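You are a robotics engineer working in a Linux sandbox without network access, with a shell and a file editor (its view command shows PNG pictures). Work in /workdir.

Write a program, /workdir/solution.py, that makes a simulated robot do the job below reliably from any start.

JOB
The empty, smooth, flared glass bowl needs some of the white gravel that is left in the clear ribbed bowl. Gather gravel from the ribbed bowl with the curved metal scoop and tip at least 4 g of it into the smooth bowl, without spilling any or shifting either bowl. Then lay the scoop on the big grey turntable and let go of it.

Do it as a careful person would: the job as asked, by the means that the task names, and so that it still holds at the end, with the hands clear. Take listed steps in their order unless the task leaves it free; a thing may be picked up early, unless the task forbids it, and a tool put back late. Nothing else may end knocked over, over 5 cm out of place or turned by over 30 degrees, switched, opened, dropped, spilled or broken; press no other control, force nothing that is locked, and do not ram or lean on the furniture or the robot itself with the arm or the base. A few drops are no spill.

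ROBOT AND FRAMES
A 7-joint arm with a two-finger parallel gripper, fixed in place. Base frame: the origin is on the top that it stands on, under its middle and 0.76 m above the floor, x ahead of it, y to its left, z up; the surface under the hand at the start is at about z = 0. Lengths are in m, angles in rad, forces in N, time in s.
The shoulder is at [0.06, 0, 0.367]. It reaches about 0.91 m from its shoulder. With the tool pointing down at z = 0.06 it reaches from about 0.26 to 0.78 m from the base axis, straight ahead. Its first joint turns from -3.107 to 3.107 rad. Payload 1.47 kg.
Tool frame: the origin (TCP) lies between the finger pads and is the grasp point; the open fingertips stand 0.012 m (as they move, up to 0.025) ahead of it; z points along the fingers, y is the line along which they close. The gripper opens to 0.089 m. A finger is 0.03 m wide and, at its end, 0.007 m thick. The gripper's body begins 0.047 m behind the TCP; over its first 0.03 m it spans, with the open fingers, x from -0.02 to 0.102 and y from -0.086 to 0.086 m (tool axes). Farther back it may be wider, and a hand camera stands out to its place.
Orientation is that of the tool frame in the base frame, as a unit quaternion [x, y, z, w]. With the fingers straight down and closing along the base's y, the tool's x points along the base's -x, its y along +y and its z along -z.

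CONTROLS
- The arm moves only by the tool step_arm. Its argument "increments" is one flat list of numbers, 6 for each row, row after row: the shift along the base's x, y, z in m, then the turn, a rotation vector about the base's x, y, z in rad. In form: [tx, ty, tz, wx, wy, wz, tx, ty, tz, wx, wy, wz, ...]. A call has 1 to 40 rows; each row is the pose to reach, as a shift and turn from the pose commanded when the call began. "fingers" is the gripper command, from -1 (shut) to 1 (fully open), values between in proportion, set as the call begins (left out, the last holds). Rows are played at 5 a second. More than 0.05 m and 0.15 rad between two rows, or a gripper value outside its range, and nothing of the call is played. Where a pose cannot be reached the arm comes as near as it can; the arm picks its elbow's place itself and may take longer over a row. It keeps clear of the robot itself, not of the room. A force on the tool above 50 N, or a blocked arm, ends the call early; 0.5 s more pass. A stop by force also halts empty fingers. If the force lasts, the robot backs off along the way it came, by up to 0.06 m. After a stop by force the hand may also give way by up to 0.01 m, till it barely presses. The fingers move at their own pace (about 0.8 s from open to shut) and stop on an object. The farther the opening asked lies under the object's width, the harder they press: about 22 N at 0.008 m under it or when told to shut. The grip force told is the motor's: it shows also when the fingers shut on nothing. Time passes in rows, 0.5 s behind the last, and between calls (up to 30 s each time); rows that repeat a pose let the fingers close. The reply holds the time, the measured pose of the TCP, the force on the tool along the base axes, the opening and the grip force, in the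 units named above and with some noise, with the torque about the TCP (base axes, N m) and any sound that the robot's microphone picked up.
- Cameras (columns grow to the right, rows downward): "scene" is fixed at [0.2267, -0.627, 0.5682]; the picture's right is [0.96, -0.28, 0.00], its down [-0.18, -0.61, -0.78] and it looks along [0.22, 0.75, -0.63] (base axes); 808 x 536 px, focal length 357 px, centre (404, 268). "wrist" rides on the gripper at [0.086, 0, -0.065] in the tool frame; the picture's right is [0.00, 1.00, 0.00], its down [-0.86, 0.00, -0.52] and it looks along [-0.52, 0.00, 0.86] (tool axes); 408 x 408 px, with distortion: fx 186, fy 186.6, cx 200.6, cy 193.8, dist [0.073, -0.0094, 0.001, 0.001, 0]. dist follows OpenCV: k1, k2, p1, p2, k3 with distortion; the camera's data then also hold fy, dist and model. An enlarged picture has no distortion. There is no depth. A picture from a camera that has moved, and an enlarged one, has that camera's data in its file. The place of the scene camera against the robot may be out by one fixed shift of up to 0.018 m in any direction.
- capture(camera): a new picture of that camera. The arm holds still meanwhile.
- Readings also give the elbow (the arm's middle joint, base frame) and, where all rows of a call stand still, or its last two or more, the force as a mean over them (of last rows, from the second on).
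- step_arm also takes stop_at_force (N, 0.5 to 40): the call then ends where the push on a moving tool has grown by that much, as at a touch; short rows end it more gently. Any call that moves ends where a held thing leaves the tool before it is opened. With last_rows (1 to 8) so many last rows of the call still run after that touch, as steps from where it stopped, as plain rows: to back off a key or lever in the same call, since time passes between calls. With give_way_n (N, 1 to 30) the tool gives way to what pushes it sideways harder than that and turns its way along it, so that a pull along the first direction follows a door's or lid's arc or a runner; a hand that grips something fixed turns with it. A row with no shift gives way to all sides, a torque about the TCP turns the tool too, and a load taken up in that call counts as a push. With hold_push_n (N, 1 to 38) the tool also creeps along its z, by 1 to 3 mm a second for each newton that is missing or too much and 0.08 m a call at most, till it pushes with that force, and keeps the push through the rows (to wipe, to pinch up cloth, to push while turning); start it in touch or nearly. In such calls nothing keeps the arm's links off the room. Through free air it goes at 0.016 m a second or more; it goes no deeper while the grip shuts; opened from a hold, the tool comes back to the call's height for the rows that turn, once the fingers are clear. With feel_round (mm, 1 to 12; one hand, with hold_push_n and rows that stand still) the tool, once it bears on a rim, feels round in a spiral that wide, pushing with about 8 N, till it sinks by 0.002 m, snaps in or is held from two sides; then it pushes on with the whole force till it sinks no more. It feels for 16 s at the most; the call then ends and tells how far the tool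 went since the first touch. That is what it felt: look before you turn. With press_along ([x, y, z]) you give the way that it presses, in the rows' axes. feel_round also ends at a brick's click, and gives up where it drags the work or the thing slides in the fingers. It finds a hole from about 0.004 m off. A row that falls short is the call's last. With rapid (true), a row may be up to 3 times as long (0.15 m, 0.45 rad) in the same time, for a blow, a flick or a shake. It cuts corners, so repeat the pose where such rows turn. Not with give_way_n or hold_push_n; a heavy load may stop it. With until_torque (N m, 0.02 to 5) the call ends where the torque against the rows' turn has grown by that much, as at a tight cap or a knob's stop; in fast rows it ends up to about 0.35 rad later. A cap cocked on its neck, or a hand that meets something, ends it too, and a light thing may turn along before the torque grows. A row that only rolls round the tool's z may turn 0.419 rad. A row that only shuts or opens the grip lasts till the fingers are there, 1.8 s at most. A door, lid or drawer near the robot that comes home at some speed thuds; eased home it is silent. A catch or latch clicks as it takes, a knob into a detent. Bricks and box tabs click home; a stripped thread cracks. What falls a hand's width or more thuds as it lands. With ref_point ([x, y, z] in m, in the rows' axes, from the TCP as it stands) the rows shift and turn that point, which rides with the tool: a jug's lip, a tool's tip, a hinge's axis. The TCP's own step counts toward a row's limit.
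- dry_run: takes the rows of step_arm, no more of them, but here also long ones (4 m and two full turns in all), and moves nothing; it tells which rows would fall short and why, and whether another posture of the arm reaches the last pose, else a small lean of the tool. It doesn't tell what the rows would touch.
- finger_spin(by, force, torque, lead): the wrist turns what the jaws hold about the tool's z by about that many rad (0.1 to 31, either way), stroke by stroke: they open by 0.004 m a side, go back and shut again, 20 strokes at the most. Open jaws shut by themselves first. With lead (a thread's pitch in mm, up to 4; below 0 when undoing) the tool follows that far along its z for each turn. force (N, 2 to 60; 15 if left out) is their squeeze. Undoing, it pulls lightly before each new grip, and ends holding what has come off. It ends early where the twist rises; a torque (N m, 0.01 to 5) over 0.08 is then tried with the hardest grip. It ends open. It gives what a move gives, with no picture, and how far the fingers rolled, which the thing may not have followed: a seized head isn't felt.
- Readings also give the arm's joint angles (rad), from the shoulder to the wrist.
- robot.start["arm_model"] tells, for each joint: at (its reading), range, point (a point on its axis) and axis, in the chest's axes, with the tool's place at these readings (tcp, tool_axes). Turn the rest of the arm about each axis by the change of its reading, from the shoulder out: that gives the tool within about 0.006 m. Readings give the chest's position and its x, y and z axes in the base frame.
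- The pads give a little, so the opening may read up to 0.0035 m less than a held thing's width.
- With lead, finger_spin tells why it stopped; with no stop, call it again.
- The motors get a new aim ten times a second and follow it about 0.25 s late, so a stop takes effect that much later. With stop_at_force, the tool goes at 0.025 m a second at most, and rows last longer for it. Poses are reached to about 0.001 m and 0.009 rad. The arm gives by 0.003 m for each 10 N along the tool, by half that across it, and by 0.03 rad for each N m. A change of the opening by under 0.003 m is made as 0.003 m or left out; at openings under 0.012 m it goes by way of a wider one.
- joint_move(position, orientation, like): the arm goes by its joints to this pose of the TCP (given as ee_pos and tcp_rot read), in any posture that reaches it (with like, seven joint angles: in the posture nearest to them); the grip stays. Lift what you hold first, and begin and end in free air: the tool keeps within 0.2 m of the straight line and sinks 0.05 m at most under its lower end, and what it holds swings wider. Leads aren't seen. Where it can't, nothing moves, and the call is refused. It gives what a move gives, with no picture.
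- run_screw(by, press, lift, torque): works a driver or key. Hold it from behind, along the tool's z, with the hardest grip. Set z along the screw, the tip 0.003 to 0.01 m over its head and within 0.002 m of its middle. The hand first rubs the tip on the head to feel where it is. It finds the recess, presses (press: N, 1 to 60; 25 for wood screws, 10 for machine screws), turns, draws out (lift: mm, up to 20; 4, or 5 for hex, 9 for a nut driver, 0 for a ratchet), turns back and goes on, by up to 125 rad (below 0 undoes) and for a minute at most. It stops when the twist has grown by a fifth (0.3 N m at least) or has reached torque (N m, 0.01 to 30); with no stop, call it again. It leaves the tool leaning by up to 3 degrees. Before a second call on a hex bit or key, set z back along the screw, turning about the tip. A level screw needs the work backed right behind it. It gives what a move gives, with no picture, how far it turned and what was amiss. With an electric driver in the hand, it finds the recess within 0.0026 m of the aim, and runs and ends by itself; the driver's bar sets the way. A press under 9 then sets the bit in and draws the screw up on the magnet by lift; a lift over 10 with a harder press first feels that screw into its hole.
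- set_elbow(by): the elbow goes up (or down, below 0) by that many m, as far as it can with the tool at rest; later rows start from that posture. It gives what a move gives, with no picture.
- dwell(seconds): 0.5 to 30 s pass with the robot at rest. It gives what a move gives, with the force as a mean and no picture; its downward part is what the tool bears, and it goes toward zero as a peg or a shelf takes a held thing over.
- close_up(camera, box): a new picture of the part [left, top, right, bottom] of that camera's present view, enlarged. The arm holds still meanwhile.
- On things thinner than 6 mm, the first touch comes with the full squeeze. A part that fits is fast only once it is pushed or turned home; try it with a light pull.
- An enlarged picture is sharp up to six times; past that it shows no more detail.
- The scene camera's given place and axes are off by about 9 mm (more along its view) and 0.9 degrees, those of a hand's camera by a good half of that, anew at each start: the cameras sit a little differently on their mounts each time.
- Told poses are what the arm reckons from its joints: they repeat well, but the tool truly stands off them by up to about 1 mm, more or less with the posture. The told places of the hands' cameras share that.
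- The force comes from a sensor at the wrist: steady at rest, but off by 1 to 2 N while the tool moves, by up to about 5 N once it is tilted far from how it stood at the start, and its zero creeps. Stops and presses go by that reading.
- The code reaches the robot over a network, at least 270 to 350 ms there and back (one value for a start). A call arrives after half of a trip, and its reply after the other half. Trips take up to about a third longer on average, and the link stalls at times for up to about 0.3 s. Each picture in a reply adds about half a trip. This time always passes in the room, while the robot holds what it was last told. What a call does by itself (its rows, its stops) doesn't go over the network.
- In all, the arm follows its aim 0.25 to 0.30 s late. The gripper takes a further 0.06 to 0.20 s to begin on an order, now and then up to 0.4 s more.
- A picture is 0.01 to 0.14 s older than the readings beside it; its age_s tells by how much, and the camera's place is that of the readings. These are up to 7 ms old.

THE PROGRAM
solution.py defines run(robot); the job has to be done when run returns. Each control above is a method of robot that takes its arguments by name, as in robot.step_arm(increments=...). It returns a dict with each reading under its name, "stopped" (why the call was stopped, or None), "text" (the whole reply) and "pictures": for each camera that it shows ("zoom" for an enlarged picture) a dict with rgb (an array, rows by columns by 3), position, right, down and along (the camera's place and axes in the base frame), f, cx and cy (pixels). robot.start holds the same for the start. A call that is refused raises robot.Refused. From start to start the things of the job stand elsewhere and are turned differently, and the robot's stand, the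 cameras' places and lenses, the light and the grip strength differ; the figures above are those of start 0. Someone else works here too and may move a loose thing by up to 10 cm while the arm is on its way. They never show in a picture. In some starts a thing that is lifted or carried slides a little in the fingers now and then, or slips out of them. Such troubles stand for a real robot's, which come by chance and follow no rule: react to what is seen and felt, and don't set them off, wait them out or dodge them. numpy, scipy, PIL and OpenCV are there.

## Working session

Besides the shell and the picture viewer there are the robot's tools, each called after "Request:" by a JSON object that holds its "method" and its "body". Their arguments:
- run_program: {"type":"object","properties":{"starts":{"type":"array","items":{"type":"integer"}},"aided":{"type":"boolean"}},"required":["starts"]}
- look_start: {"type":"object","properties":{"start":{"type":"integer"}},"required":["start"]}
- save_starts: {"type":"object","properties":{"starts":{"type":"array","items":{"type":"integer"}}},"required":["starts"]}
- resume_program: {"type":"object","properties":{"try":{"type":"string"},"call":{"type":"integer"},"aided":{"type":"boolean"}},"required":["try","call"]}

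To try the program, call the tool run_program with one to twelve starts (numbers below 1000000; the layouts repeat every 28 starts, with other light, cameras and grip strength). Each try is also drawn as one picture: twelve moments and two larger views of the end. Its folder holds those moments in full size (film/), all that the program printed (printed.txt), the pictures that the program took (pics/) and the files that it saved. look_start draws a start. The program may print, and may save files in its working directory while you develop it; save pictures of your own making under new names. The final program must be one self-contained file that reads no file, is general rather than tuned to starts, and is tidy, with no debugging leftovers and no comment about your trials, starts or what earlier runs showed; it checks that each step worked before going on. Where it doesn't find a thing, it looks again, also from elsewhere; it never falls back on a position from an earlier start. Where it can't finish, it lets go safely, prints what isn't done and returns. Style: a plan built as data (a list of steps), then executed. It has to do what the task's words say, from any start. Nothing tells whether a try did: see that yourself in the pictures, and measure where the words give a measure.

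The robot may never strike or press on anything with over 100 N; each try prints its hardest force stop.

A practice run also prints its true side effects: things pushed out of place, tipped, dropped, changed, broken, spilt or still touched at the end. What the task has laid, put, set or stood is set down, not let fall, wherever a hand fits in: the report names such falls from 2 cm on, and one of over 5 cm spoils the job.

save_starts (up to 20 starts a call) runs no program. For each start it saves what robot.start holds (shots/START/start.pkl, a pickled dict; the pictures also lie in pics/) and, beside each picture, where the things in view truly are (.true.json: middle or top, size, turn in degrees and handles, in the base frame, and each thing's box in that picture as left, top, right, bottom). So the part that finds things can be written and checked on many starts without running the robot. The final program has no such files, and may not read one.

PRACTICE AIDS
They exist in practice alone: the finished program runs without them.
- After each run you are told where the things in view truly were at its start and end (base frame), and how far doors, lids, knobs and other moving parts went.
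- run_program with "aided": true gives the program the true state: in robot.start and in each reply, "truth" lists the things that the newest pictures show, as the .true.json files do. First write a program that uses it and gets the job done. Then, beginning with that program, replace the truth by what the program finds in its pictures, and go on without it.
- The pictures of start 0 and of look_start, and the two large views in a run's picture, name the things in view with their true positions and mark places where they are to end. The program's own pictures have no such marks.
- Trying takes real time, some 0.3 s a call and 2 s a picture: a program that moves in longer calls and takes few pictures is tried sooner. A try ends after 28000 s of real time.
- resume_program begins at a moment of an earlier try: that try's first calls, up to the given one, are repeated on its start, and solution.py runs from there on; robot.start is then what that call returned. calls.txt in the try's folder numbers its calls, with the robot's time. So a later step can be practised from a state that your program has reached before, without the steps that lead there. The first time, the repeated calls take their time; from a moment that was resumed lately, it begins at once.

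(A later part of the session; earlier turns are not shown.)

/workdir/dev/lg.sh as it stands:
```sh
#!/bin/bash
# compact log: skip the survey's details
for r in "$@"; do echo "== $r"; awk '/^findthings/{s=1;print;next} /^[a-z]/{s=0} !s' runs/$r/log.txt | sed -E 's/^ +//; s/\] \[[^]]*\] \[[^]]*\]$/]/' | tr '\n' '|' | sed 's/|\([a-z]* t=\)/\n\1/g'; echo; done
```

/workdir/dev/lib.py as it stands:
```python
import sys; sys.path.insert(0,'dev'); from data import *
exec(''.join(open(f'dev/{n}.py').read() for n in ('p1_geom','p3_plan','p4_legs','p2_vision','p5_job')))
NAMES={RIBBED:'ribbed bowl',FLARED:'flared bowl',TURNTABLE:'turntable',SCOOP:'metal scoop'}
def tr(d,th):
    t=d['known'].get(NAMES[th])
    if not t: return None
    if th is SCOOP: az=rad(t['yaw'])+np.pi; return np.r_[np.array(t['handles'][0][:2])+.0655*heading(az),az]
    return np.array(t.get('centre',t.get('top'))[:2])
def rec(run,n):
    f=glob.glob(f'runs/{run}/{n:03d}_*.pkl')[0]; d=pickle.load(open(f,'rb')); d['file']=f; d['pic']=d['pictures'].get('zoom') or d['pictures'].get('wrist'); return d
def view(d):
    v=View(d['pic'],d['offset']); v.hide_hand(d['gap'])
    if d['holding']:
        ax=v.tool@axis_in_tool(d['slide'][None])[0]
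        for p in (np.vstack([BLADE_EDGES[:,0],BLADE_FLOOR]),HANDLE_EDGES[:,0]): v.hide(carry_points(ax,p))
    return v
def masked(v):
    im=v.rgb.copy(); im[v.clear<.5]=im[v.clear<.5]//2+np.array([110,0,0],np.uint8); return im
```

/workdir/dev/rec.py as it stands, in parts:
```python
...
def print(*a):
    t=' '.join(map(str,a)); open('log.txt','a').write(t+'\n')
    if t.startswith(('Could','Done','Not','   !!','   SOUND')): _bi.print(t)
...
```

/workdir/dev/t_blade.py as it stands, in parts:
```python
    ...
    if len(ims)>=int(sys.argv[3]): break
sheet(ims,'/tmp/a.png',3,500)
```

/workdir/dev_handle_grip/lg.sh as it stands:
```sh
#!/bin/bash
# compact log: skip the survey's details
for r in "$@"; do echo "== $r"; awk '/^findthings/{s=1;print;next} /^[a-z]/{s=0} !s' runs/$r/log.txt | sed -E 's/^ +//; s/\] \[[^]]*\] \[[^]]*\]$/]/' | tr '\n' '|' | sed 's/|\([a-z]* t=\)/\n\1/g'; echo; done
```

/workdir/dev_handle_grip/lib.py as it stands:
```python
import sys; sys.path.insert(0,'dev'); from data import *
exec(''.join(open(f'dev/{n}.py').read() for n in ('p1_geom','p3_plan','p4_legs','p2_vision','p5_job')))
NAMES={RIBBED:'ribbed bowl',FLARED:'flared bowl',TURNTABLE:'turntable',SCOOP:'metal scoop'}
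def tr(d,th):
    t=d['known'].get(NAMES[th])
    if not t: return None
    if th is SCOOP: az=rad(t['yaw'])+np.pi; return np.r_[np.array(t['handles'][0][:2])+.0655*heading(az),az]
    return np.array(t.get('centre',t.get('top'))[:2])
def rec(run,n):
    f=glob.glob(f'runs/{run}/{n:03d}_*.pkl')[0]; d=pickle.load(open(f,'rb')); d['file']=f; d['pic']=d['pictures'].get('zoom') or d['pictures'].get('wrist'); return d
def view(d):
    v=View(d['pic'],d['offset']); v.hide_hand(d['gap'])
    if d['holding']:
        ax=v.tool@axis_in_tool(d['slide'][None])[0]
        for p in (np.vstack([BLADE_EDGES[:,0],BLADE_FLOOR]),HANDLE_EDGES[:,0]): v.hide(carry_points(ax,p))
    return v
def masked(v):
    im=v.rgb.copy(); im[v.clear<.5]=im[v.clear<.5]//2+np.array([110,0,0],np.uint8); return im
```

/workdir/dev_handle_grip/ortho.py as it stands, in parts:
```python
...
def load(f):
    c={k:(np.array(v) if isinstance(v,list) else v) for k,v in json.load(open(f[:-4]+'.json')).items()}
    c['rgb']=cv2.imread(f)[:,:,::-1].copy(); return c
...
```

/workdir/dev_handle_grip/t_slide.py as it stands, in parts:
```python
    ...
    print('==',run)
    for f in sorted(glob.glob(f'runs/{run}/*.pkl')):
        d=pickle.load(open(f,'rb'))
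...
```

Request:
{"method": "run_program", "body": {"starts": [52,49,55,39,40,45], "aided": true}}

```text
start 52: the program ran to its end; ended at 102 s after 48 calls; force stops 0; side effects: none; picture: runs/029_start52/film.png
truly, at the start (base frame, m): metal scoop middle [0.265, 0.281, 0.021], turned 21.0 degrees; ribbed bowl middle [0.806, 0.399, 0.044], turned -135.0 degrees; flared bowl middle [0.631, 0.235, 0.047], turned -62.0 degrees; turntable top [0.414, 0.021, 0.027], turned -135.0 degrees; turntable plate middle [0.414, 0.021, 0.022], turned to 0.0 degrees (shut 0.0, open 360.0); round wooden plaque middle [0.212, -0.071, 0.006], turned -115.0 degrees; outlet switch middle [0.256, -0.2, 0.039], turned to 14.0 degrees (shut -14.0, open 14.0); loaded glue stick middle [0.683, -0.069, 0.092], slid to 0.03 (shut 0.0, open 0.1); sanding block middle [0.113, -0.163, 0.015], turned -60.0 degrees; glue gun plug middle [0.311, -0.254, 0.041], turned -135.0 degrees; glue gun middle [0.683, -0.042, 0.031], turned -90.0 degrees; glue gun trigger middle [0.683, -0.045, 0.038], turned to -0.0 degrees (shut 0.0, open 18.0); wire stand middle [0.683, -0.016, 0.015], turned to -0.0 degrees (shut 0.0, open 60.0)
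truly, at the end (base frame, m): metal scoop middle [0.41, 0.029, 0.047], turned 69.0 degrees; ribbed bowl middle [0.8, 0.401, 0.044], turned -140.0 degrees; flared bowl middle [0.631, 0.235, 0.047], turned -62.0 degrees; turntable top [0.414, 0.021, 0.027], turned -135.0 degrees; turntable plate middle [0.414, 0.021, 0.022], turned to -0.3 degrees (shut 0.0, open 360.0); loaded glue stick middle [0.683, -0.069, 0.092], slid to 0.03 (shut 0.0, open 0.1); glue gun middle [0.683, -0.042, 0.031], turned -90.0 degrees; glue gun trigger middle [0.683, -0.045, 0.038], turned to -0.0 degrees (shut 0.0, open 18.0); wire stand middle [0.683, -0.016, 0.015], turned to -0.0 degrees (shut 0.0, open 60.0); round wooden plaque middle [0.212, -0.071, 0.006], turned -115.0 degrees; sheet of paper middle [0.706, 0.015, 0.003], its own corners [[0.766, 0.127, 0.016], [0.629, 0.118, 0.001], [0.642, -0.097, 0.001], [0.779, -0.089, 0.018]], 100% lying open; outlet switch middle [0.256, -0.2, 0.039], turned to 14.0 degrees (shut -14.0, open 14.0); glue gun plug middle [0.311, -0.254, 0.041], turned -135.0 degrees; glue gun cord middle [0.549, -0.233, 0.011]
truly, parts that move: turntable plate turns from 0 (shut) to 360 (open) degrees: 0 at the start, -0.3 to 0 on the way, -0.3 at the end; outlet switch turns from -14 (shut) to 14 (open) degrees: 14 at the start, 14 to 14 on the way, 14 at the end; loaded glue stick slides from 0 (shut) to 100 (open) mm: 30 at the start, 30 to 30 on the way, 30 at the end; glue gun trigger turns from 0 (shut) to 18 (open) degrees: -0 at the start, -0 to -0 on the way, -0 at the end; wire stand turns from 0 (shut) to 60 (open) degrees: -0 at the start, -0 to -0 on the way, -0 at the end; gold can trigger turns from 0 (shut) to 17 (open) degrees: -0 at the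 start, -0 to -0 on the way, -0 at the end
   !! ribbed bowl moved 5 mm at t=55.0
Done: at least 8 g of gravel show in the smooth bowl, and the scoop lies on the turntable.

start 49: the program ran to its end; ended at 271 s after 128 calls; force stops 0; side effects: small ball was pushed out of place; picture: runs/029_start49/film.png
truly, at the start (base frame, m): metal scoop middle [0.293, 0.248, 0.021], turned -173.0 degrees; ribbed bowl middle [0.781, 0.422, 0.044], turned -136.0 degrees; flared bowl middle [0.579, 0.229, 0.047], turned -126.0 degrees; turntable top [0.414, 0.021, 0.027], turned -135.0 degrees; turntable plate middle [0.414, 0.021, 0.022], turned to 0.0 degrees (shut 0.0, open 360.0); glue gun middle [0.683, -0.042, 0.031], turned -90.0 degrees; glue gun trigger middle [0.683, -0.045, 0.038], turned to -0.0 degrees (shut 0.0, open 18.0); wire stand middle [0.683, -0.016, 0.015], turned to -0.0 degrees (shut 0.0, open 60.0); sheet of paper middle [0.706, 0.015, 0.003], its own corners [[0.766, 0.127, 0.016], [0.629, 0.118, 0.001], [0.642, -0.097, 0.001], [0.779, -0.089, 0.018]], 100% lying open; round wooden plaque middle [0.212, -0.071, 0.006], turned -115.0 degrees; outlet switch middle [0.256, -0.2, 0.039], turned to 14.0 degrees (shut -14.0, open 14.0)
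truly, at the end (base frame, m): metal scoop middle [0.435, 0.036, 0.047], turned 123.0 degrees; ribbed bowl middle [0.779, 0.409, 0.044], turned -126.0 degrees; flared bowl middle [0.579, 0.229, 0.047], turned -126.0 degrees; turntable top [0.414, 0.021, 0.027], turned -135.0 degrees; turntable plate middle [0.414, 0.021, 0.022], turned to -0.2 degrees (shut 0.0, open 360.0); loaded glue stick middle [0.683, -0.069, 0.092], slid to 0.03 (shut 0.0, open 0.1); round wooden plaque middle [0.212, -0.071, 0.006], turned -115.0 degrees; glue gun middle [0.683, -0.042, 0.031], turned -90.0 degrees; glue gun trigger middle [0.683, -0.045, 0.038], turned to -0.0 degrees (shut 0.0, open 18.0); wire stand middle [0.683, -0.016, 0.015], turned to -0.0 degrees (shut 0.0, open 60.0); outlet switch middle [0.256, -0.2, 0.039], turned to 14.0 degrees (shut -14.0, open 14.0); glue gun plug middle [0.311, -0.254, 0.041], turned -135.0 degrees; sheet of paper middle [0.706, 0.015, 0.003], its own corners [[0.766, 0.127, 0.016], [0.629, 0.118, 0.001], [0.642, -0.097, 0.001], [0.779, -0.089, 0.018]], 100% lying open
truly, parts that move: turntable plate turns from 0 (shut) to 360 (open) degrees: 0 at the start, -0.2 to 0.1 on the way, -0.2 at the end; glue gun trigger turns from 0 (shut) to 18 (open) degrees: -0 at the start, -0 to -0 on the way, -0 at the end; wire stand turns from 0 (shut) to 60 (open) degrees: -0 at the start, -0 to -0 on the way, -0 at the end; outlet switch turns from -14 (shut) to 14 (open) degrees: 14 at the start, 14 to 14 on the way, 14 at the end; gold can trigger turns from 0 (shut) to 17 (open) degrees: -0 at the start, -0 to -0 on the way, -0 at the end; loaded glue stick slides from 0 (shut) to 100 (open) mm: 30 at the start, 30 to 30 on the way, 30 at the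 end
Could not take the scoop: the scoop has left the fingers.
Could not take the scoop: the scoop has left the fingers.
   !! ribbed bowl moved 6 mm at t=146.1
Could not see whether the smooth bowl needs more: only about 5 g show in the smooth bowl.
   !! ribbed bowl moved 5 mm at t=199.3
Could not see that the scoop lies on the turntable: the scoop isn't seen where it was.
Done: at least 16 g of gravel show in the smooth bowl, and the scoop lies on the turntable.

start 55: the program ran to its end; ended at 228 s after 105 calls; force stops 0; side effects: none; picture: runs/029_start55/film.png
truly, at the start (base frame, m): metal scoop middle [0.518, 0.056, 0.021], turned 121.0 degrees; ribbed bowl middle [0.076, 0.455, 0.044], turned -68.0 degrees; flared bowl middle [0.37, 0.307, 0.047], turned -99.0 degrees; turntable top [0.692, 0.278, 0.027], turned 0.0 degrees; sheet of paper middle [0.49, 0.489, 0.003], its own corners [[0.368, 0.452, 0.016], [0.472, 0.361, 0.001], [0.615, 0.523, 0.001], [0.512, 0.613, 0.018]], 100% lying open; glue gun middle [0.547, 0.513, 0.031], turned 45.0 degrees; wire stand middle [0.529, 0.494, 0.015], turned to -0.0 degrees (shut 0.0, open 60.0); gold spray paint can middle [0.24, 0.71, 0.114], turned 40.0 degrees; large wooden ball middle [0.385, 0.687, 0.017], turned 0.0 degrees; large wooden ball middle [0.414, 0.685, 0.017], turned -134.0 degrees; large wooden ball middle [0.443, 0.683, 0.017], turned 92.0 degrees; turntable plate middle [0.692, 0.278, 0.022], turned to 0.0 degrees (shut 0.0, open 360.0); ball tray middle [0.43, 0.7, 0.012], turned -4.0 degrees; large wooden ball middle [0.391, 0.715, 0.017], turned 23.0 degrees; large wooden ball middle [0.42, 0.713, 0.017], turned 69.0 degrees; large wooden ball middle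 [0.449, 0.711, 0.017], turned -65.0 degrees
truly, at the end (base frame, m): metal scoop middle [0.692, 0.277, 0.047], turned 148.0 degrees; ribbed bowl middle [0.076, 0.455, 0.044], turned -68.0 degrees; flared bowl middle [0.37, 0.307, 0.047], turned -99.0 degrees; turntable top [0.692, 0.278, 0.027], turned 0.0 degrees; turntable plate middle [0.692, 0.278, 0.022], turned to -0.5 degrees (shut 0.0, open 360.0); glue gun middle [0.547, 0.513, 0.031], turned 45.0 degrees; glue gun trigger middle [0.549, 0.515, 0.038], turned to -0.0 degrees (shut 0.0, open 18.0); wire stand middle [0.529, 0.494, 0.015], turned to -0.0 degrees (shut 0.0, open 60.0); sheet of paper middle [0.49, 0.489, 0.003], its own corners [[0.368, 0.452, 0.016], [0.472, 0.361, 0.001], [0.615, 0.523, 0.001], [0.512, 0.613, 0.018]], 100% lying open; round wooden plaque middle [0.9, 0.2, 0.006], turned 20.0 degrees; glue gun cord middle [0.777, 0.553, 0.011]; outlet switch middle [0.96, 0.322, 0.039], turned to 14.0 degrees (shut -14.0, open 14.0); glue gun plug middle [0.96, 0.4, 0.041], turned 0.0 degrees
truly, parts that move: wire stand turns from 0 (shut) to 60 (open) degrees: -0 at the start, -0 to -0 on the way, -0 at the end; turntable plate turns from 0 (shut) to 360 (open) degrees: 0 at the start, -0.5 to 0 on the way, -0.5 at the end; gold can trigger turns from 0 (shut) to 17 (open) degrees: -0 at the start, -0 to -0 on the way, -0 at the end; loaded glue stick slides from 0 (shut) to 100 (open) mm: 30 at the start, 30 to 30 on the way, 30 at the end; glue gun trigger turns from 0 (shut) to 18 (open) degrees: -0 at the start, -0 to -0 on the way, -0 at the end; outlet switch turns from -14 (shut) to 14 (open) degrees: 14 at the start, 14 to 14 on the way, 14 at the end
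Could not see that the smooth bowl holds enough: only about 6 g show in the smooth bowl.
Done: at least 9 g of gravel show in the smooth bowl, and the scoop lies on the turntable.

start 39: the program ran to its end; ended at 153 s after 73 calls; force stops 0; side effects: none; picture: runs/029_start39/film.png
truly, at the start (base frame, m): metal scoop middle [0.318, -0.006, 0.021], turned 134.0 degrees; ribbed bowl middle [0.852, -0.288, 0.044], turned 180.0 degrees; flared bowl middle [0.619, -0.272, 0.047], turned -108.0 degrees; turntable top [0.308, -0.278, 0.027], turned 180.0 degrees; glue gun plug middle [0.04, -0.4, 0.041], turned 180.0 degrees; outlet switch middle [0.039, -0.322, 0.039], turned to 14.0 degrees (shut -14.0, open 14.0); turntable plate middle [0.308, -0.278, 0.022], turned to 0.0 degrees (shut 0.0, open 360.0); desk fan vanes middle [-0.105, -0.564, 0.265], turned to 0.0 degrees (shut 0.0, open 180.0); round wooden plaque middle [0.1, -0.2, 0.006], turned -160.0 degrees; glue gun cord middle [0.223, -0.553, 0.011]; loaded glue stick middle [0.434, -0.532, 0.092], slid to 0.03 (shut 0.0, open 0.1); sanding block middle [-0.035, -0.195, 0.015], turned -105.0 degrees; desk fan speed dial middle [-0.082, -0.548, 0.047], turned to 0.0 degrees (shut 0.0, open 120.0); glue gun middle [0.453, -0.513, 0.031], turned -135.0 degrees; glue gun trigger middle [0.451, -0.515, 0.038], turned to -0.0 degrees (shut 0.0, open 18.0); desk fan middle [-0.139, -0.588, 0.2], turned 125.0 degrees
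truly, at the end (base frame, m): metal scoop middle [0.31, -0.278, 0.047], turned 13.0 degrees; ribbed bowl middle [0.851, -0.286, 0.044], turned 178.0 degrees; flared bowl middle [0.619, -0.272, 0.047], turned -108.0 degrees; turntable top [0.308, -0.278, 0.027], turned 180.0 degrees; turntable plate middle [0.308, -0.278, 0.022], turned to -0.2 degrees (shut 0.0, open 360.0); loaded glue stick middle [0.434, -0.532, 0.092], slid to 0.03 (shut 0.0, open 0.1); glue gun middle [0.453, -0.513, 0.031], turned -135.0 degrees; glue gun trigger middle [0.451, -0.515, 0.038], turned to -0.0 degrees (shut 0.0, open 18.0); wire stand middle [0.471, -0.495, 0.015], turned to -0.0 degrees (shut 0.0, open 60.0); sheet of paper middle [0.51, -0.489, 0.003], its own corners [[0.631, -0.452, 0.016], [0.528, -0.361, 0.001], [0.385, -0.523, 0.001], [0.488, -0.613, 0.018]], 100% lying open; round wooden plaque middle [0.1, -0.2, 0.006], turned -160.0 degrees; outlet switch middle [0.039, -0.322, 0.039], turned to 14.0 degrees (shut -14.0, open 14.0); glue gun plug middle [0.04, -0.4, 0.041], turned 180.0 degrees; glue gun cord middle [0.223, -0.553, 0.011]
truly, parts that move: outlet switch turns from -14 (shut) to 14 (open) degrees: 14 at the start, 14 to 14 on the way, 14 at the end; turntable plate turns from 0 (shut) to 360 (open) degrees: 0 at the start, -0.2 to 0 on the way, -0.2 at the end; desk fan vanes turns from 0 (shut) to 180 (open) degrees: 0 at the start, 0 to 0 on the way, 0 at the end; loaded glue stick slides from 0 (shut) to 100 (open) mm: 30 at the start, 30 to 30 on the way, 30 at the end; desk fan speed dial turns from 0 (shut) to 120 (open) degrees: 0 at the start, 0 to 0 on the way, 0 at the end; glue gun trigger turns from 0 (shut) to 18 (open) degrees: -0 at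 the start, -0 to -0 on the way, -0 at the end; wire stand turns from 0 (shut) to 60 (open) degrees: -0 at the start, -0 to -0 on the way, -0 at the end; black can trigger turns from 0 (shut) to 17 (open) degrees: -0 at the start, -0 to -0 on the way, -0 at the end
Could not turn the scoop to the hand: the scoop has moved.
Done: at least 13 g of gravel show in the smooth bowl, and the scoop lies on the turntable.

start 40: the program ran to its end; ended at 194 s after 95 calls; force stops 0; side effects: none; picture: runs/029_start40/film.png
truly, at the start (base frame, m): metal scoop middle [0.369, 0.043, 0.021], turned 161.0 degrees; ribbed bowl middle [0.796, -0.269, 0.044], turned -178.0 degrees; flared bowl middle [0.54, -0.261, 0.047], turned 170.0 degrees; turntable top [0.308, -0.278, 0.027], turned 180.0 degrees
truly, at the end (base frame, m): metal scoop middle [0.311, -0.274, 0.048], turned 92.0 degrees; ribbed bowl middle [0.789, -0.272, 0.044], turned -172.0 degrees; flared bowl middle [0.54, -0.261, 0.047], turned 170.0 degrees; turntable top [0.308, -0.278, 0.027], turned -180.0 degrees; turntable plate middle [0.308, -0.278, 0.022], turned to 0.2 degrees (shut 0.0, open 360.0); loaded glue stick middle [0.434, -0.532, 0.092], slid to 0.03 (shut 0.0, open 0.1); round wooden plaque middle [0.1, -0.2, 0.006], turned -160.0 degrees; glue gun middle [0.453, -0.513, 0.031], turned -135.0 degrees; outlet switch middle [0.039, -0.322, 0.039], turned to 14.0 degrees (shut -14.0, open 14.0); glue gun trigger middle [0.451, -0.515, 0.038], turned to -0.0 degrees (shut 0.0, open 18.0); wire stand middle [0.471, -0.495, 0.015], turned to -0.0 degrees (shut 0.0, open 60.0); glue gun plug middle [0.04, -0.4, 0.041], turned 180.0 degrees
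truly, parts that move: turntable plate turns from 0 (shut) to 360 (open) degrees: 0 at the start, 0 to 0.2 on the way, 0.2 at the end; outlet switch turns from -14 (shut) to 14 (open) degrees: 14 at the start, 14 to 14 on the way, 14 at the end; wire stand turns from 0 (shut) to 60 (open) degrees: -0 at the start, -0 to -0 on the way, -0 at the end; loaded glue stick slides from 0 (shut) to 100 (open) mm: 30 at the start, 30 to 30 on the way, 30 at the end; glue gun trigger turns from 0 (shut) to 18 (open) degrees: -0 at the start, -0 to -0 on the way, -0 at the end
Could not take the scoop: there is no clear way.
Could not turn the scoop to the hand: the scoop has moved.
   !! ribbed bowl moved 5 mm at t=145.5
Done: at least 8 g of gravel show in the smooth bowl, and the scoop lies on the turntable.

start 45: the program ran to its end; ended at 123 s after 59 calls; force stops 0; side effects: none; picture: runs/029_start45/film.png
truly, at the start (base frame, m): metal scoop middle [0.281, 0.345, 0.021], turned 67.0 degrees; ribbed bowl middle [0.815, 0.417, 0.044], turned 143.0 degrees; flared bowl middle [0.633, 0.22, 0.047], turned -6.0 degrees; turntable top [0.414, 0.021, 0.027], turned -135.0 degrees; turntable plate middle [0.414, 0.021, 0.022], turned to 0.0 degrees (shut 0.0, open 360.0)
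truly, at the end (base frame, m): metal scoop middle [0.415, 0.022, 0.047], turned 134.0 degrees; ribbed bowl middle [0.815, 0.416, 0.044], turned 144.0 degrees; flared bowl middle [0.633, 0.22, 0.047], turned -6.0 degrees; turntable top [0.414, 0.021, 0.027], turned -136.0 degrees; turntable plate middle [0.414, 0.021, 0.022], turned to -0.6 degrees (shut 0.0, open 360.0); outlet switch middle [0.256, -0.2, 0.039], turned to 14.0 degrees (shut -14.0, open 14.0); round wooden plaque middle [0.212, -0.071, 0.006], turned -115.0 degrees; glue gun plug middle [0.311, -0.254, 0.041], turned -135.0 degrees; loaded glue stick middle [0.683, -0.069, 0.092], slid to 0.03 (shut 0.0, open 0.1); glue gun middle [0.683, -0.042, 0.031], turned -90.0 degrees; glue gun trigger middle [0.683, -0.045, 0.038], turned to -0.0 degrees (shut 0.0, open 18.0); glue gun cord middle [0.549, -0.233, 0.011]; wire stand middle [0.683, -0.016, 0.015], turned to -0.0 degrees (shut 0.0, open 60.0); sanding block middle [0.113, -0.163, 0.015], turned -60.0 degrees
truly, parts that move: turntable plate turns from 0 (shut) to 360 (open) degrees: 0 at the start, -0.6 to 0 on the way, -0.6 at the end; desk fan vanes turns from 0 (shut) to 180 (open) degrees: 0 at the start, 0 to 0 on the way, 0 at the end; loaded glue stick slides from 0 (shut) to 100 (open) mm: 30 at the start, 30 to 30 on the way, 30 at the end; wire stand turns from 0 (shut) to 60 (open) degrees: -0 at the start, -0 to -0 on the way, -0 at the end; glue gun trigger turns from 0 (shut) to 18 (open) degrees: -0 at the start, -0 to -0 on the way, -0 at the end; outlet switch turns from -14 (shut) to 14 (open) degrees: 14 at the start, 14 to 14 on the way, 14 at the end
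Done: at least 17 g of gravel show in the smooth bowl, and the scoop lies on the turntable.
```

```bash
cd /workdir; dev/lg.sh $(ls runs | grep '^029') | sed -E 's/ a0\.[0-9]+ gap/ g/g; s/ +/ /g' | grep -v -E '^(findthings|presentscoop) t=[0-9.]+$' | cut -c1-620
```

```text
== 029_start39
presentscoop t=17.9|#10 scoop r0.13 [3/0 a0.85 v1.00]|#11 scoop r0.13 [2/0 a0.84 v0.73]|Could not turn the scoop to the hand: the scoop has moved.
takescoop t=45.9|route ease 0.96 [[312.0, 0.0, 0.0]]|#14 scoop r0.13 [2/0 a0.85 v0.93]|#15 scoop r0.13 [2/1 a0.87 v0.87]|close [] 0.0732|#16 slide [ -2. -1.1 -1.2 -1.1 -10.2] g 0.0732
gather t=72.2|route ease 0.73 [[15.0, 42.0, 50.0], [15.0, -4.0, 0.0], [15.0, 37.0, 26.0]]|#17 slide [ -1.8 -1.1 -1. -1.1 -10.1] g 0.0732|#17 ribbed r0.13 [3 a0.88 v0.67 gnan]|route ease 0.76 [[15.0, 42.0, 50.0], [15.0, -4.0, 0.0], [15.0, 37.0, 26.0]]|#18 slide [-2.1 -1.3 -0.9 -1.9 -9.7] g 0.0732|#18 ribbed r0.13 [5 a0.98 v0.25 g0.175]|#19 slide [-2. -1.2 -1.6 -1.6 -8.2] g 0.0732|count_load -> 9
tip t=103.6|route ease 1.00 [[14.0, -4.0, 0.0], [14.0, 37.0, 26.0]]|#20 slide [-1.9 -1.3 -1.8 -1.9 -8. ] g 0.0732|#20 smooth r0.13 [12 a0.63 v0.35]|route ease 1.00 [[14.0, 37.0, 26.0]]|#21 slide [-2.1 -1.4 -2.1 -1.4 -8.1] g 0.0732|#21 smooth r0.13 [0 a0.88 v0.38]|#22 slide [-2. -1.3 -1.5 -1.8 -8.5] g 0.0732|count_load -> 0
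layscoop t=124.9|route ease 1.49 [[-165.0, 0.0, 0.0]]|#23 slide [-2.1 -1.3 -1.6 -1.6 -8.6] g 0.0732|#23 turnta r0.13 [0 a0.70 v0.39 gnan]|stop: row 6: the force on the tool changed by [0.1, -0.4, -1.0] z 0.0527 scoopz 0.048 t 138.1
measure t=142.1|#24 smooth r0.13 [2 a0.95 v1.00]|count_pebbles -> 15
checkscoop t=146.3|#26 scoop r0.13 [0/0 a0.71 v1.00]|Done: at least 13 g of gravel show in the smooth bowl, and the scoop lies on the turntable.
end t= 152.4|
== 029_start40
presentscoop t=19.7|#10 scoop r0.13 [1/0 a0.83 v1.00]|#11 scoop r0.13 [1/0 a0.82 v1.00]|close [0] 0.0737
takescoop t=46.4|Could not take the scoop: there is no clear way.
presentscoop t=53.6|#14 scoop r0.13 [1/0 a0.83 v0.74]|Could not turn the scoop to the hand: the scoop has moved.
presentscoop t=77.5|#17 scoop r0.13 [0/0 a0.82 v1.00]|#18 scoop r0.13 [0/0 a0.78 v1.00]|close [0] 0.0732
takescoop t=105.6|route ease 0.36 [[330.0, 0.0, 0.0]]|#19 scoop r0.13 [2/0 a0.87 v0.91]|#20 scoop r0.13 [1/0 a0.88 v0.84]|close [] 0.0727|#21 slide [ 0.1 1.2 -0.6 0.4 10.9] g 0.0727
gather t=123.8|route ease 1.08 [[-45.0, 42.0, -50.0], [-65.0, -4.0, 0.0], [-59.0, 23.0, 39.0]]|#22 slide [ 0. 1.4 -0.6 0.3 14.7] g 0.072|#22 ribbed r0.13 [1 a0.90 v0.67 gnan]|route ease 1.00 [[-45.0, 42.0, -50.0], [-45.0, -4.0, 0.0], [-39.0, 23.0, 39.0]]|#23 slide [ 0.1 1.9 -0.2 0.3 14.3] g 0.072|#23 ribbed r0.13 [0 a0.98 v0.28 g0.235]|!! ribbed bowl moved 5 mm at t=145.5|#24 slide [-0.3 1.5 -1.5 0.6 13.8] g 0.072|count_load -> 7
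tip t=149.8|route ease 1.00 [[-84.0, -4.0, 0.0], [-90.0, 37.0, -26.0]]|#25 slide [-0.3 1.6 -2. 0.5 12.6] g 0.072|#25 smooth r0.13 [1 a0.70 v0.44]|route ease 1.00 [[-90.0, 37.0, -26.0]]|#26 slide [ 0. 1.6 -1.2 0.3 13.9] g 0.072|#26 smooth r0.13 [2 a0.91 v0.42]|#27 slide [-0.4 1.7 -1.2 0.7 13.4] g 0.072|count_load -> 0
layscoop t=171.6|route ease 1.00 [[-90.0, 0.0, 0.0]]|#28 slide [-0.1 1.8 -0.8 -0. 14. ] g 0.072|#28 turnta r0.13 [0 a0.66 v0.40 gnan]|stop: row 6: the force on the tool changed by [-1.5, 0.0, -0.7] z 0.0512 scoopz 0.048 t 181.1
measure t=184.8|#29 smooth r0.13 [1 a0.94 v1.00]|count_pebbles -> 10
checkscoop t=188.2|#31 scoop r0.13 [1/0 a0.75 v1.00]|Done: at least 8 g of gravel show in the smooth bowl, and the scoop lies on the turntable.
end t= 192.9|
== 029_start45
takescoop t=24.6|route ease 1.02 [[247.0, 0.0, 0.0]]|#11 scoop r0.13 [1/0 a0.86 v0.94]|#12 scoop r0.13 [1/0 a0.83 v0.87]|close [] 0.0729|#13 slide [ 0. -1.9 -0.8 1. -12.5] g 0.0729
gather t=49.9|route ease 0.19 [[-15.0, 42.0, -50.0], [-75.0, -4.0, 0.0], [-81.0, 45.0, 0.0]]|#14 slide [ -0.4 -2. -1.5 1. -11.2] g 0.0729|#14 ribbed r0.13 [2 a0.92 v0.51 gnan]|route ease 0.17 [[-15.0, 42.0, -50.0], [-75.0, -4.0, 0.0], [-81.0, 45.0, 0.0]]|#15 slide [ -0.1 -1.8 -0.6 1.3 -12.8] g 0.0729|#15 ribbed r0.13 [8 a0.88 v0.24 g0.187] [97 a0.23 v0.25 g0.084]|#16 slide [ 0.8 -1.8 0.5 0.6 -13.3] g 0.0729|count_load -> 11
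tip t=75.1|route ease 0.56 [[-55.0, -4.0, 0.0], [-55.0, 37.0, -26.0]]|#17 slide [ 1. -1.8 0.8 0.4 -13.2] g 0.0729|#17 smooth r0.13 [1 a0.54 v0.38]|route ease 0.58 [[-55.0, 37.0, -26.0]]|#18 slide [ -0.2 -2. 0.4 0.5 -12.9] g 0.0729|#18 smooth r0.13 [2 a0.61 v0.26]|#19 slide [ -0.8 -2.1 -0.1 0.9 -12.5] g 0.0729|count_load -> 0
layscoop t=95.9|route ease 1.47 [[-45.0, 0.0, 0.0]]|#20 slide [ -0.5 -2. 0.4 0.7 -12.7] g 0.0724|#20 turnta r0.13 [5 a0.62 v0.42 gnan]|stop: row 6: the force on the tool changed by [0.2, 0.2, -0.7] z 0.0511 scoopz 0.047 t 109.0
measure t=112.8|#21 smooth r0.13 [1 a0.94 v1.00]|count_pebbles -> 20
checkscoop t=117.6|#23 scoop r0.13 [0/0 a0.74 v1.00]|Done: at least 17 g of gravel show in the smooth bowl, and the scoop lies on the turntable.
end t= 122.1|
== 029_start49
presentscoop t=9.3|#7 scoop r0.13 [1/0 a0.85 v1.00]|#8 scoop r0.13 [1/0 a0.83 v1.00]|close [0] 0.0736
takescoop t=41.1|route ease 1.37 [[-33.0, 0.0, 0.0]]|#9 scoop r0.13 [1/0 a0.90 v0.91]|#10 scoop r0.13 [1/0 a0.87 v0.87]|close [] 0.0728|#11 slide [ 0.2 -1.5 -0.5 -0.2 -11.2] g 0.0728|stop: row 5: the held thing left the tool; th [-0.6, 0.6, -0.1] z 0.0895 scoopz 0.021 t 59.7|Could not take the scoop: the scoop has left the fingers.
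takescoop t=68.7|route ease 1.39 [[326.0, 0.0, 0.0]]|#14 scoop r0.13 [0/0 a0.87 v0.93]|#15 scoop r0.13 [1/0 a0.88 v0.87]|close [] 0.0728|#16 slide [ -0.4 -1.5 -0.9 -0.3 -11.5] g 0.0728|stop: row 7: the held thing left the tool; th [-0.3, -0.3, 0.3] z 0.1153 scoopz 0.021 t 90.6|Could not take the scoop: the scoop has left the fingers.
takescoop t=99.1|route ease 1.49 [[328.0, 0.0, 0.0]]|#19 scoop r0.13 [1/0 a0.88 v0.93]|#20 scoop r0.13 [1/1 a0.91 v0.86]|close [] 0.0733|#21 slide [ 0.3 1.7 -0.9 -0.3 10.4] g 0.0733
gather t=122.3|route ease 1.06 [[0.0, 42.0, -50.0], [-60.0, -4.0, 0.0], [-60.0, 37.0, -26.0]]|#22 slide [-0.1 2.2 -1. 0.1 14.8] g 0.0721|#22 ribbed r0.13 [3 a0.87 v0.71 gnan]|route ease 0.99 [[1.0, 42.0, -50.0], [-59.0, -4.0, 0.0], [-59.0, 37.0, -26.0]]|#23 slide [-0.3 2.3 -1.1 0.9 13.9] g 0.0721|#23 ribbed r0.13 [3 a0.95 v0.29 g0.189]|!! ribbed bowl moved 6 mm at t=146.1|#24 slide [ 0.2 2.2 -2.7 1.7 16.2] g 0.0716|count_load -> 4
tip t=150.4|route ease 1.00 [[-37.0, -4.0, 0.0], [-43.0, 37.0, -26.0]]|#25 slide [-0.4 2.3 -3.5 1.1 15. ] g 0.0716|#25 smooth r0.13 [2 a0.62 v0.51]|route ease 1.00 [[-43.0, 37.0, -26.0]]|#26 slide [-0.4 2.2 -3.3 1.4 15.1] g 0.0716|#26 smooth r0.13 [1 a0.90 v0.42]|#27 slide [-0.6 2.5 -2.9 1.1 15.7] g 0.0716|count_load -> 0
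measure t=172.5|#28 slide [-0.3 2.7 -2.8 0.7 14.6] g 0.0716|#28 smooth r0.13 [3 a0.96 v0.47]|count_pebbles -> 6|Could not see whether the smooth bowl needs more: only about 5 g show in the smooth bowl.
gather t=176.8|route ease 0.73 [[0.0, 42.0, -50.0], [-60.0, -4.0, 0.0], [-60.0, 37.0, -26.0]]|#30 slide [-0.2 2.6 -3.2 1.3 18.5] g 0.0707|#30 ribbed r0.13 [3 a0.87 v0.69 gnan]|route ease 0.58 [[1.0, 42.0, -50.0], [-59.0, -4.0, 0.0], [-59.0, 37.0, -26.0]]|#31 slide [-0.7 3.3 -2.9 0.8 22.1] g 0.07|#31 ribbed r0.13 [6 a0.94 v0.31 g0.184]|!! ribbed bowl moved 5 mm at t=199.3|#32 slide [-0.8 3.2 -3.6 1.6 23.6] g 0.0692|count_load -> 8
tip t=203.6|route ease 1.00 [[-19.0, -4.0, 0.0], [-25.0, 37.0, -26.0]]|#33 slide [-0.9 2.9 -4. 2.1 22.9] g 0.0692|#33 smooth r0.13 [2 a0.70 v0.51]|route ease 1.00 [[-24.0, 37.0, -26.0]]|#34 slide [-1.3 2.9 -4.2 2.2 22.1] g 0.0692|#34 smooth r0.13 [2 a0.88 v0.42]|#35 slide [-1.8 3. -4.3 2.5 20.3] g 0.0692|count_load -> 0
layscoop t=225.5|route ease 1.49 [[-60.0, 0.0, 0.0]]|#36 slide [-0.6 3.2 -8.9 1.9 41.6] g 0.06|#36 turnta r0.13 [0 a0.78 v0.40 gnan]|stop: row 6: the force on the tool changed by [-0.8, -0.2, -0.2] z 0.0523 scoopz 0.066 t 242.2
measure t=246.0|#37 smooth r0.13 [1 a0.94 v1.00]|count_pebbles -> 18
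checkscoop t=249.5|#39 scoop r0.13 [1/1 a0.72 v1.00]|Could not see that the scoop lies on the turntable: the scoop isn't seen where it was.
measure t=259.1|#42 smooth r0.13 [1 a0.93 v1.00]|count_pebbles -> 19
checkscoop t=266.6|#44 scoop r0.13 [0/-1 a0.77 v1.00]|Done: at least 16 g of gravel show in the smooth bowl, and the scoop lies on the turntable.
end t= 270.2|
== 029_start52
takescoop t=7.7|route ease 1.38 [[202.0, 0.0, 0.0]]|#7 scoop r0.13 [2/0 a0.87 v0.94]|#8 scoop r0.13 [2/0 a0.89 v0.86]|close [] 0.0728|#9 slide [ -0.1 -1.6 -1.1 -0.2 -11.5] g 0.0728
gather t=35.2|route ease 0.58 [[60.0, 42.0, 50.0], [60.0, -4.0, 0.0], [60.0, 37.0, 26.0]]|#10 slide [ -1.3 -2.4 -3.3 -0.6 -17.6] g 0.0712|#10 ribbed r0.13 [2 a0.88 v0.68 gnan]|route ease 0.09 [[59.0, 42.0, 50.0], [59.0, -4.0, 0.0], [59.0, 37.0, 26.0]]|#11 slide [ -1. -2.7 -2.6 -0.3 -18.7] g 0.0712|#11 ribbed r0.13 [1 a0.95 v0.28 g0.174] [125 a0.50 v0.25 g0.070]|!! ribbed bowl moved 5 mm at t=55.0|#12 slide [ 0.3 -3.2 -3.4 -1.1 -21.7] g 0.0696|count_load -> 7
tip t=59.2|route ease 0.84 [[38.0, -4.0, 0.0], [44.0, 37.0, 26.0]]|#13 slide [ -1.3 -2.8 -4.2 -1.5 -21. ] g 0.0696|#13 smooth r0.13 [3 a0.90 v0.49]|route ease 0.81 [[44.0, 37.0, 26.0]]|#14 slide [ -1.4 -3.6 -4.8 -1. -24.9] g 0.0685|#14 smooth r0.13 [4 a0.85 v0.39]|#15 slide [ -0.1 -4.4 -7.2 -0.7 -32.2] g 0.0653|count_load -> 0
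layscoop t=80.2|route ease 1.49 [[-105.0, 0.0, 0.0]]|#16 slide [ -2.9 -3.4 -10.4 -0.7 -39.8] g 0.0611|#16 turnta r0.13 [3 a0.72 v0.39 gnan]|stop: row 6: the force on the tool changed by [0.2, -0.2, 1.1] z 0.0518 scoopz 0.062 t 92.1
measure t=95.8|#17 smooth r0.13 [3 a0.95 v1.00]|count_pebbles -> 9
checkscoop t=97.9|#19 scoop r0.13 [4/0 a0.72 v1.00]|Done: at least 8 g of gravel show in the smooth bowl, and the scoop lies on the turntable.
end t= 101.2|
== 029_start55
takescoop t=21.4|route ease 1.47 [[300.0, 0.0, 0.0]]|#9 scoop r0.13 [2/0 a0.87 v0.91]|#10 scoop r0.13 [2/0 a0.89 v0.85]|close [] 0.0728|#11 slide [ -1.1 -1.5 -0.9 -0.5 -11.3] g 0.0728
gather t=44.4|route ease 1.13 [[150.0, 68.0, 0.0], [150.0, -4.0, 0.0], [150.0, 45.0, 0.0]]|#12 slide [ -1.5 -1.4 -2.1 -0.9 -10.4] g 0.0728|#12 ribbed r0.13 [0 a0.88 v0.68 gnan]|route ease 1.00 [[149.0, 68.0, 0.0], [149.0, -4.0, 0.0], [149.0, 45.0, 0.0]]|#13 slide [ -1.4 -1.5 -3.3 -0.4 -11.3] g 0.0728|#13 ribbed r0.13 [1 a0.96 v0.35 g0.149]|stop: row 22: the force on the tool changed b [0.9, -0.6, 3.3] z 0.1439 scoopz 0.143 t 67.3|#14 slide [ -2.5 -1.6 -0.5 -1.1 -12.8] g 0.0723|count_load -> 4
tip t=75.2|route ease 1.00 [[149.0, -4.0, 0.0], [155.0, 45.0, 0.0]]|#15 slide [ -2.5 -1.6 -0.9 -1.7 -11.8] g 0.0723|#15 smooth r0.13 [4 a0.69 v0.53]|route ease 0.88 [[155.0, 45.0, 0.0]]|#16 slide [ -2.2 -1.5 -0.2 -1.1 -13.6] g 0.0723|#16 smooth r0.13 [3 a0.87 v0.44]|#17 slide [ -1.5 -1.5 0. -1.6 -12.9] g 0.0723|count_load -> 0
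measure t=97.8|#18 slide [ -2.2 -1.5 -0.2 -1.4 -12.1] g 0.0723|#18 smooth r0.13 [1 a0.97 v0.54]|count_pebbles -> 8
layscoop t=101.5|route ease 1.50 [[15.0, 0.0, 0.0]]|#20 slide [ -2.6 -1.5 -0.4 -1.3 -12.8] g 0.0723|#20 turnta r0.13 [1 a0.79 v0.40 gnan]|stop: row 6: the force on the tool changed by [0.2, 0.0, 0.1] z 0.0504 scoopz 0.047 t 112.8
measure t=116.6|#21 smooth r0.13 [1 a0.92 v1.00]|count_pebbles -> 7|Could not see that the smooth bowl holds enough: only about 6 g show in the smooth bowl.
takescoop t=127.5|route ease 1.49 [[13.0, 0.0, 0.0]]|#25 scoop r0.13 [2/-1 a0.83 v0.91] [40/-167 a0.64 v0.68]|#26 scoop r0.13 [0/0 a0.81 v0.84]|close [] 0.0728|#27 slide [ -0. -1.3 -0.6 -0.7 -11.6] g 0.0728
gather t=150.2|route ease 1.33 [[150.0, 68.0, 0.0], [150.0, -4.0, 0.0], [150.0, 45.0, 0.0]]|#28 slide [ 0.4 -1.2 -0.2 -0.5 -12. ] g 0.0728|#28 ribbed r0.13 [1 a0.88 v0.62 gnan]|route ease 1.00 [[150.0, 68.0, 0.0], [150.0, -4.0, 0.0], [150.0, 45.0, 0.0]]|#29 slide [ 0. -1.3 -0.4 -0.7 -11.1] g 0.0728|#29 ribbed r0.13 [3 a0.95 v0.35 g0.150]|stop: row 19: the force on the tool changed b [1.2, -0.8, 3.8] z 0.1447 scoopz 0.142 t 170.2|#30 slide [ -0.8 -1.6 0.1 -1.5 -11.5] g 0.0723|count_load -> 2
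tip t=178.3|route ease 1.00 [[149.0, -4.0, 0.0], [149.0, 45.0, 0.0]]|#31 slide [ -0.6 -1.6 0.3 -1.5 -12.3] g 0.0723|#31 smooth r0.13 [4 a0.68 v0.51]|route ease 1.00 [[150.0, 45.0, 0.0]]|#32 slide [ -0.5 -1.5 0.7 -1.4 -12.9] g 0.0723|#32 smooth r0.13 [3 a0.84 v0.45]|#33 slide [ -0.6 -1.5 0.6 -1.4 -12.9] g 0.0723|count_load -> 0
layscoop t=200.1|route ease 1.20 [[-30.0, 0.0, 0.0]]|#34 slide [ -0.5 -1.6 0.9 -1.7 -12.3] g 0.0723|#34 turnta r0.13 [1 a0.70 v0.39 gnan]|stop: row 6: the force on the tool changed by [0.3, 0.3, 0.4] z 0.051 scoopz 0.047 t 214.5
measure t=218.4|#35 smooth r0.13 [4 a0.92 v1.00]|count_pebbles -> 11
checkscoop t=222.1|#37 scoop r0.13 [1/0 a0.80 v1.00]|Done: at least 9 g of gravel show in the smooth bowl, and the scoop lies on the turntable.
end t= 227.8|
```

```bash
cd /workdir; grep -c . runs/018_start45/log.txt; grep '!!' runs/01[78]*/log.txt; python3 - <<'E'
import sys; sys.path.insert(0,'dev')
exec(open('dev/lib.py').read())
for run in ('029_start49','026_start55'):
  last={}
  for f in sorted(glob.glob(f'runs/{run}/*.pkl')):
    d=pickle.load(open(f,'rb'))
    for k,t in d['known'].items():
        if 'small' in k and last.get(k)!=t.get('centre'): print(f[5:],k,t); last[k]=t.get('centre')
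ims=[]
for n in (23,24,29,31,32,38):
    d=rec('029_start49',n); im=cv2.resize(np.ascontiguousarray(d['pic']['rgb']),(500,500)); cv2.putText(im,str(n),(5,15),0,.5,(255,255,0),1); ims.append(im)
cv2.imwrite('/tmp/a.png',np.vstack([np.hstack(ims[:3]),np.hstack(ims[3:])])[...,::-1])
E
grep -l "small ball" shots/*/pics/*.true.json | head; grep -h -o '{"name": "small ball[^}]*}' shots/*/pics/*.true.json | head
```

```text
52
026_start55/012_gather.pkl small clay pot {'name': 'small clay pot', 'centre': [0.01, 0.705, 0.04], 'size': [0.088, 0.086, 0.079], 'yaw': 0.0, 'tilt': 0, 'foot_top_z': [0.0, 0.079]}
026_start55/032_tipback.pkl small wooden ball {'name': 'small wooden ball', 'centre': [0.099, 0.471, 0.034], 'size': [0.01, 0.01, 0.01], 'yaw': -75.0, 'tilt': 37, 'foot_top_z': [0.026, 0.042]}
026_start55/033_tipback.pkl small wooden ball {'name': 'small wooden ball', 'centre': [0.099, 0.471, 0.035], 'size': [0.01, 0.01, 0.01], 'yaw': -73.0, 'tilt': 35, 'foot_top_z': [0.027, 0.042]}
026_start55/039_gather.pkl small wooden ball {'name': 'small wooden ball', 'centre': [0.028, 0.481, 0.166], 'size': [0.01, 0.01, 0.01], 'yaw': 61.0, 'tilt': 35, 'foot_top_z': [0.159, 0.174]}
026_start55/040_tip.pkl small wooden ball {'name': 'small wooden ball', 'centre': [0.382, 0.316, 0.167], 'size': [0.01, 0.01, 0.01], 'yaw': 45.0, 'tilt': 36, 'foot_top_z': [0.159, 0.174]}
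026_start55/042_tip.pkl small wooden ball {'name': 'small wooden ball', 'centre': [0.39, 0.315, 0.116], 'size': [0.01, 0.01, 0.01], 'yaw': 35.0, 'tilt': 54, 'foot_top_z': [0.109, 0.123]}
026_start55/043_tip.pkl small wooden ball {'name': 'small wooden ball', 'centre': [0.386, 0.277, 0.011], 'size': [0.01, 0.01, 0.01], 'yaw': -165.0, 'tilt': 87, 'foot_top_z': [0.005, 0.018]}
```

View /tmp/a.png

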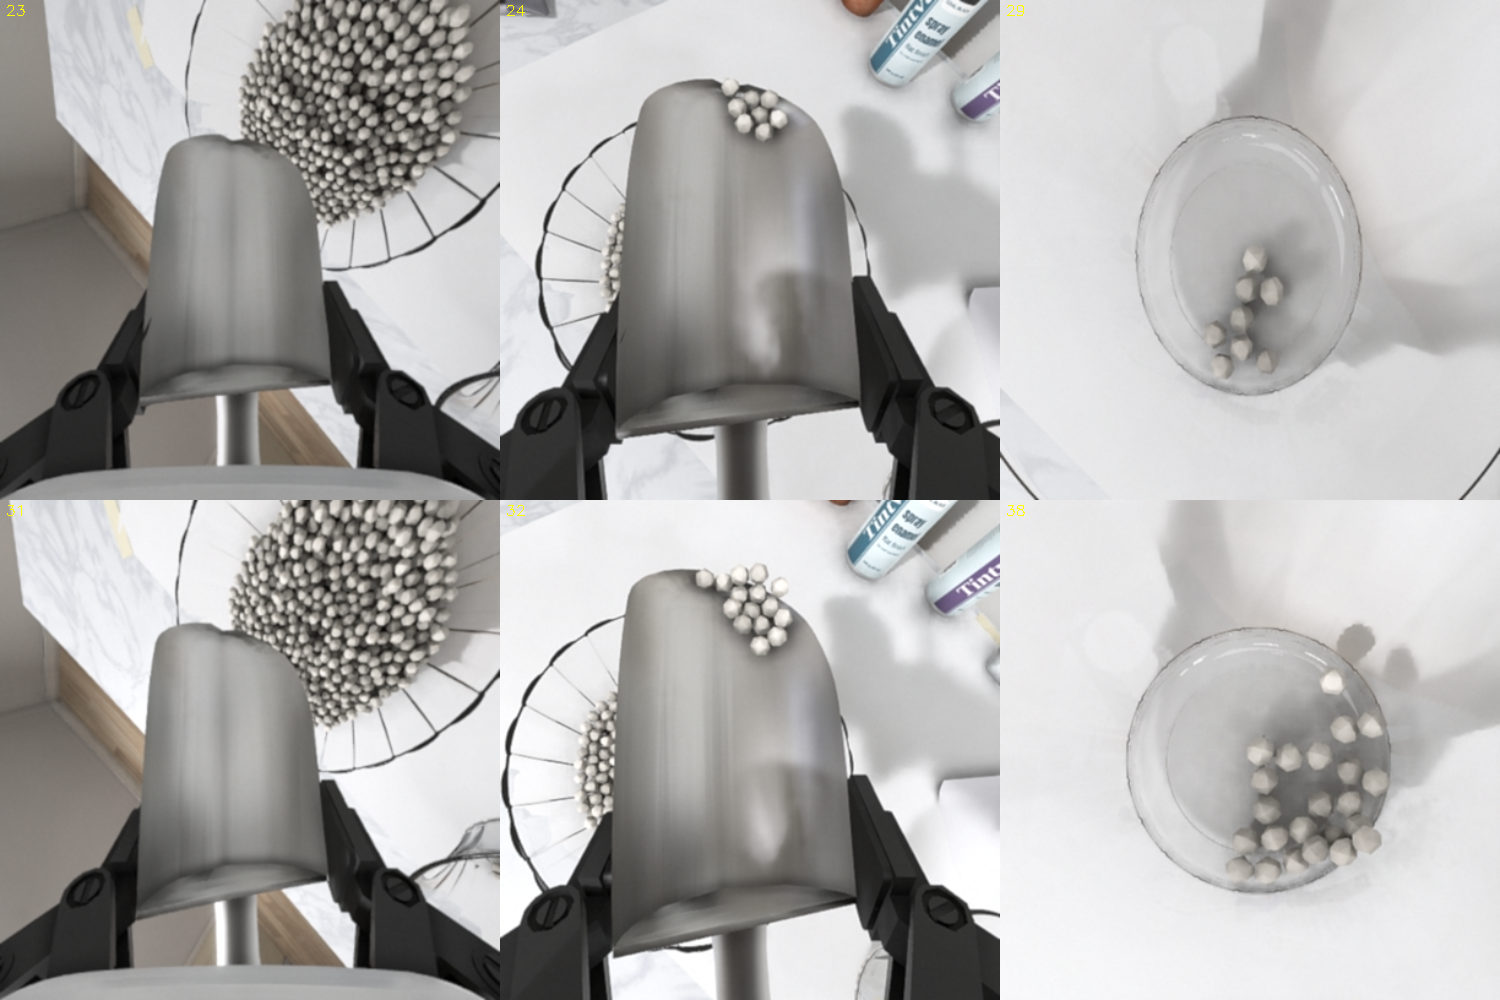

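```bash
cd /workdir; grep -rn -i -E "gram|[0-9] g\b|holds|weigh" runs/00*/printed.txt runs/01[0-4]*/printed.txt 2>/dev/null | cut -c1-220 | head -20; cat dev/t_peb.py dev/data.py; python3 - <<'E'
import sys; sys.path.insert(0,'dev')
exec(open('dev/lib.py').read())
d=rec('029_start49',38)
for k in ('ribbed bowl','flared bowl'): print(d['known'][k])
print([k for k in d['known']])
E
ls runs/029_start49 | grep -v pkl
```

```text
import sys; sys.path.insert(0,'dev'); from t_find import *
ims=[]
for run in sys.argv[1:]:
    o=camera_offset(next(recs(run,'survey'))['pic'])[0]
    for d in list(recs(run,'inscoop'))+list(recs(run,'inbowl')):
        v=View(d['pic'],o); im=v.rgb.copy(); out=''
        if d['tag']=='inscoop':
            sl,a=find_slide(v); out='slide %s %.2f'%((sl*[1e3,1e3,57.3,57.3,57.3]).round(1),a)
            ax=v.tool@axis_in_tool(sl[None])[0]; t=d['known']['metal scoop']; out+=' err %s'%((carry_points(ax,np.array([[-.0655,0,0]]))[0]-t['handles'][0])@ax[:3,:3]*1e3).round()
            out+=' %s'%((carry_points(ax,np.array([[0,0,0]]))[0]-t['centre'])@ax[:3,:3]*1e3).round()
            for p in v.pixels(carry_points(ax,BLADE_EDGES[:,0])): cv2.circle(im,(int(p[0]),int(p[1])),1,(0,0,255),-1)
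            P,S=find_pebbles(v,carry_points(ax,np.array([[.09,0,-.015]]))[0],.06)
        else: P,S=find_pebbles(v,np.r_[tr(d,FLARED),.012],.06)
        for p,s in zip(v.pixels(P),S): cv2.putText(im,'%d'%(s*100),(int(p[0])-7,int(p[1])+4),0,.36,(255,0,0) if s>.45 else (0,140,0))
        print(d['file'][5:],out,[(S>t).sum() for t in(.4,.45,.5)]); ims.append((im,d['file'][5:]))
sheet(ims,'/tmp/s1.png',5,400)
import pickle,glob,os,numpy as np
from PIL import Image,ImageDraw
def recs(pat,tag=''):
    for f in sorted(glob.glob(f'runs/{pat}/*_{tag}*.pkl')):
        d=pickle.load(open(f,'rb')); d['file']=f; d['pic']=d['pictures'].get('zoom') or d['pictures'].get('wrist'); yield d
def sheet(ims,out,cols,w):
    M=Image.new('RGB',(cols*w,w*((len(ims)+cols-1)//cols)))
    for k,(a,t) in enumerate(ims):
        i=Image.fromarray(np.ascontiguousarray(a)).convert('RGB'); i=i.resize((w,int(w*i.height/i.width)),Image.LANCZOS); ImageDraw.Draw(i).text((3,3),t,fill='red'); M.paste(i,(k%cols*w,k//cols*w))
    M.save(out)
{'name': 'ribbed bowl', 'centre': [0.779, 0.409, 0.044], 'size': [0.216, 0.216, 0.088], 'yaw': -126.0, 'tilt': 0, 'foot_top_z': [0.0, 0.088]}
{'name': 'flared bowl', 'centre': [0.579, 0.229, 0.047], 'size': [0.18, 0.18, 0.094], 'yaw': -126.0, 'tilt': 0, 'foot_top_z': [0.0, 0.094]}
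['metal scoop', 'ribbed bowl', 'flared bowl', 'turntable', 'turntable plate', 'glue gun', 'glue gun trigger', 'wire stand', 'sheet of paper', 'round wooden plaque', 'outlet switch', 'sanding block', 'black spray paint can', 'gold can trigger', 'gold spray paint can', 'loaded glue stick', 'glue gun plug', 'glue gun cord', 'art brush']
calls.txt
film
film.png
log.txt
pics
printed.txt
solution.py
```

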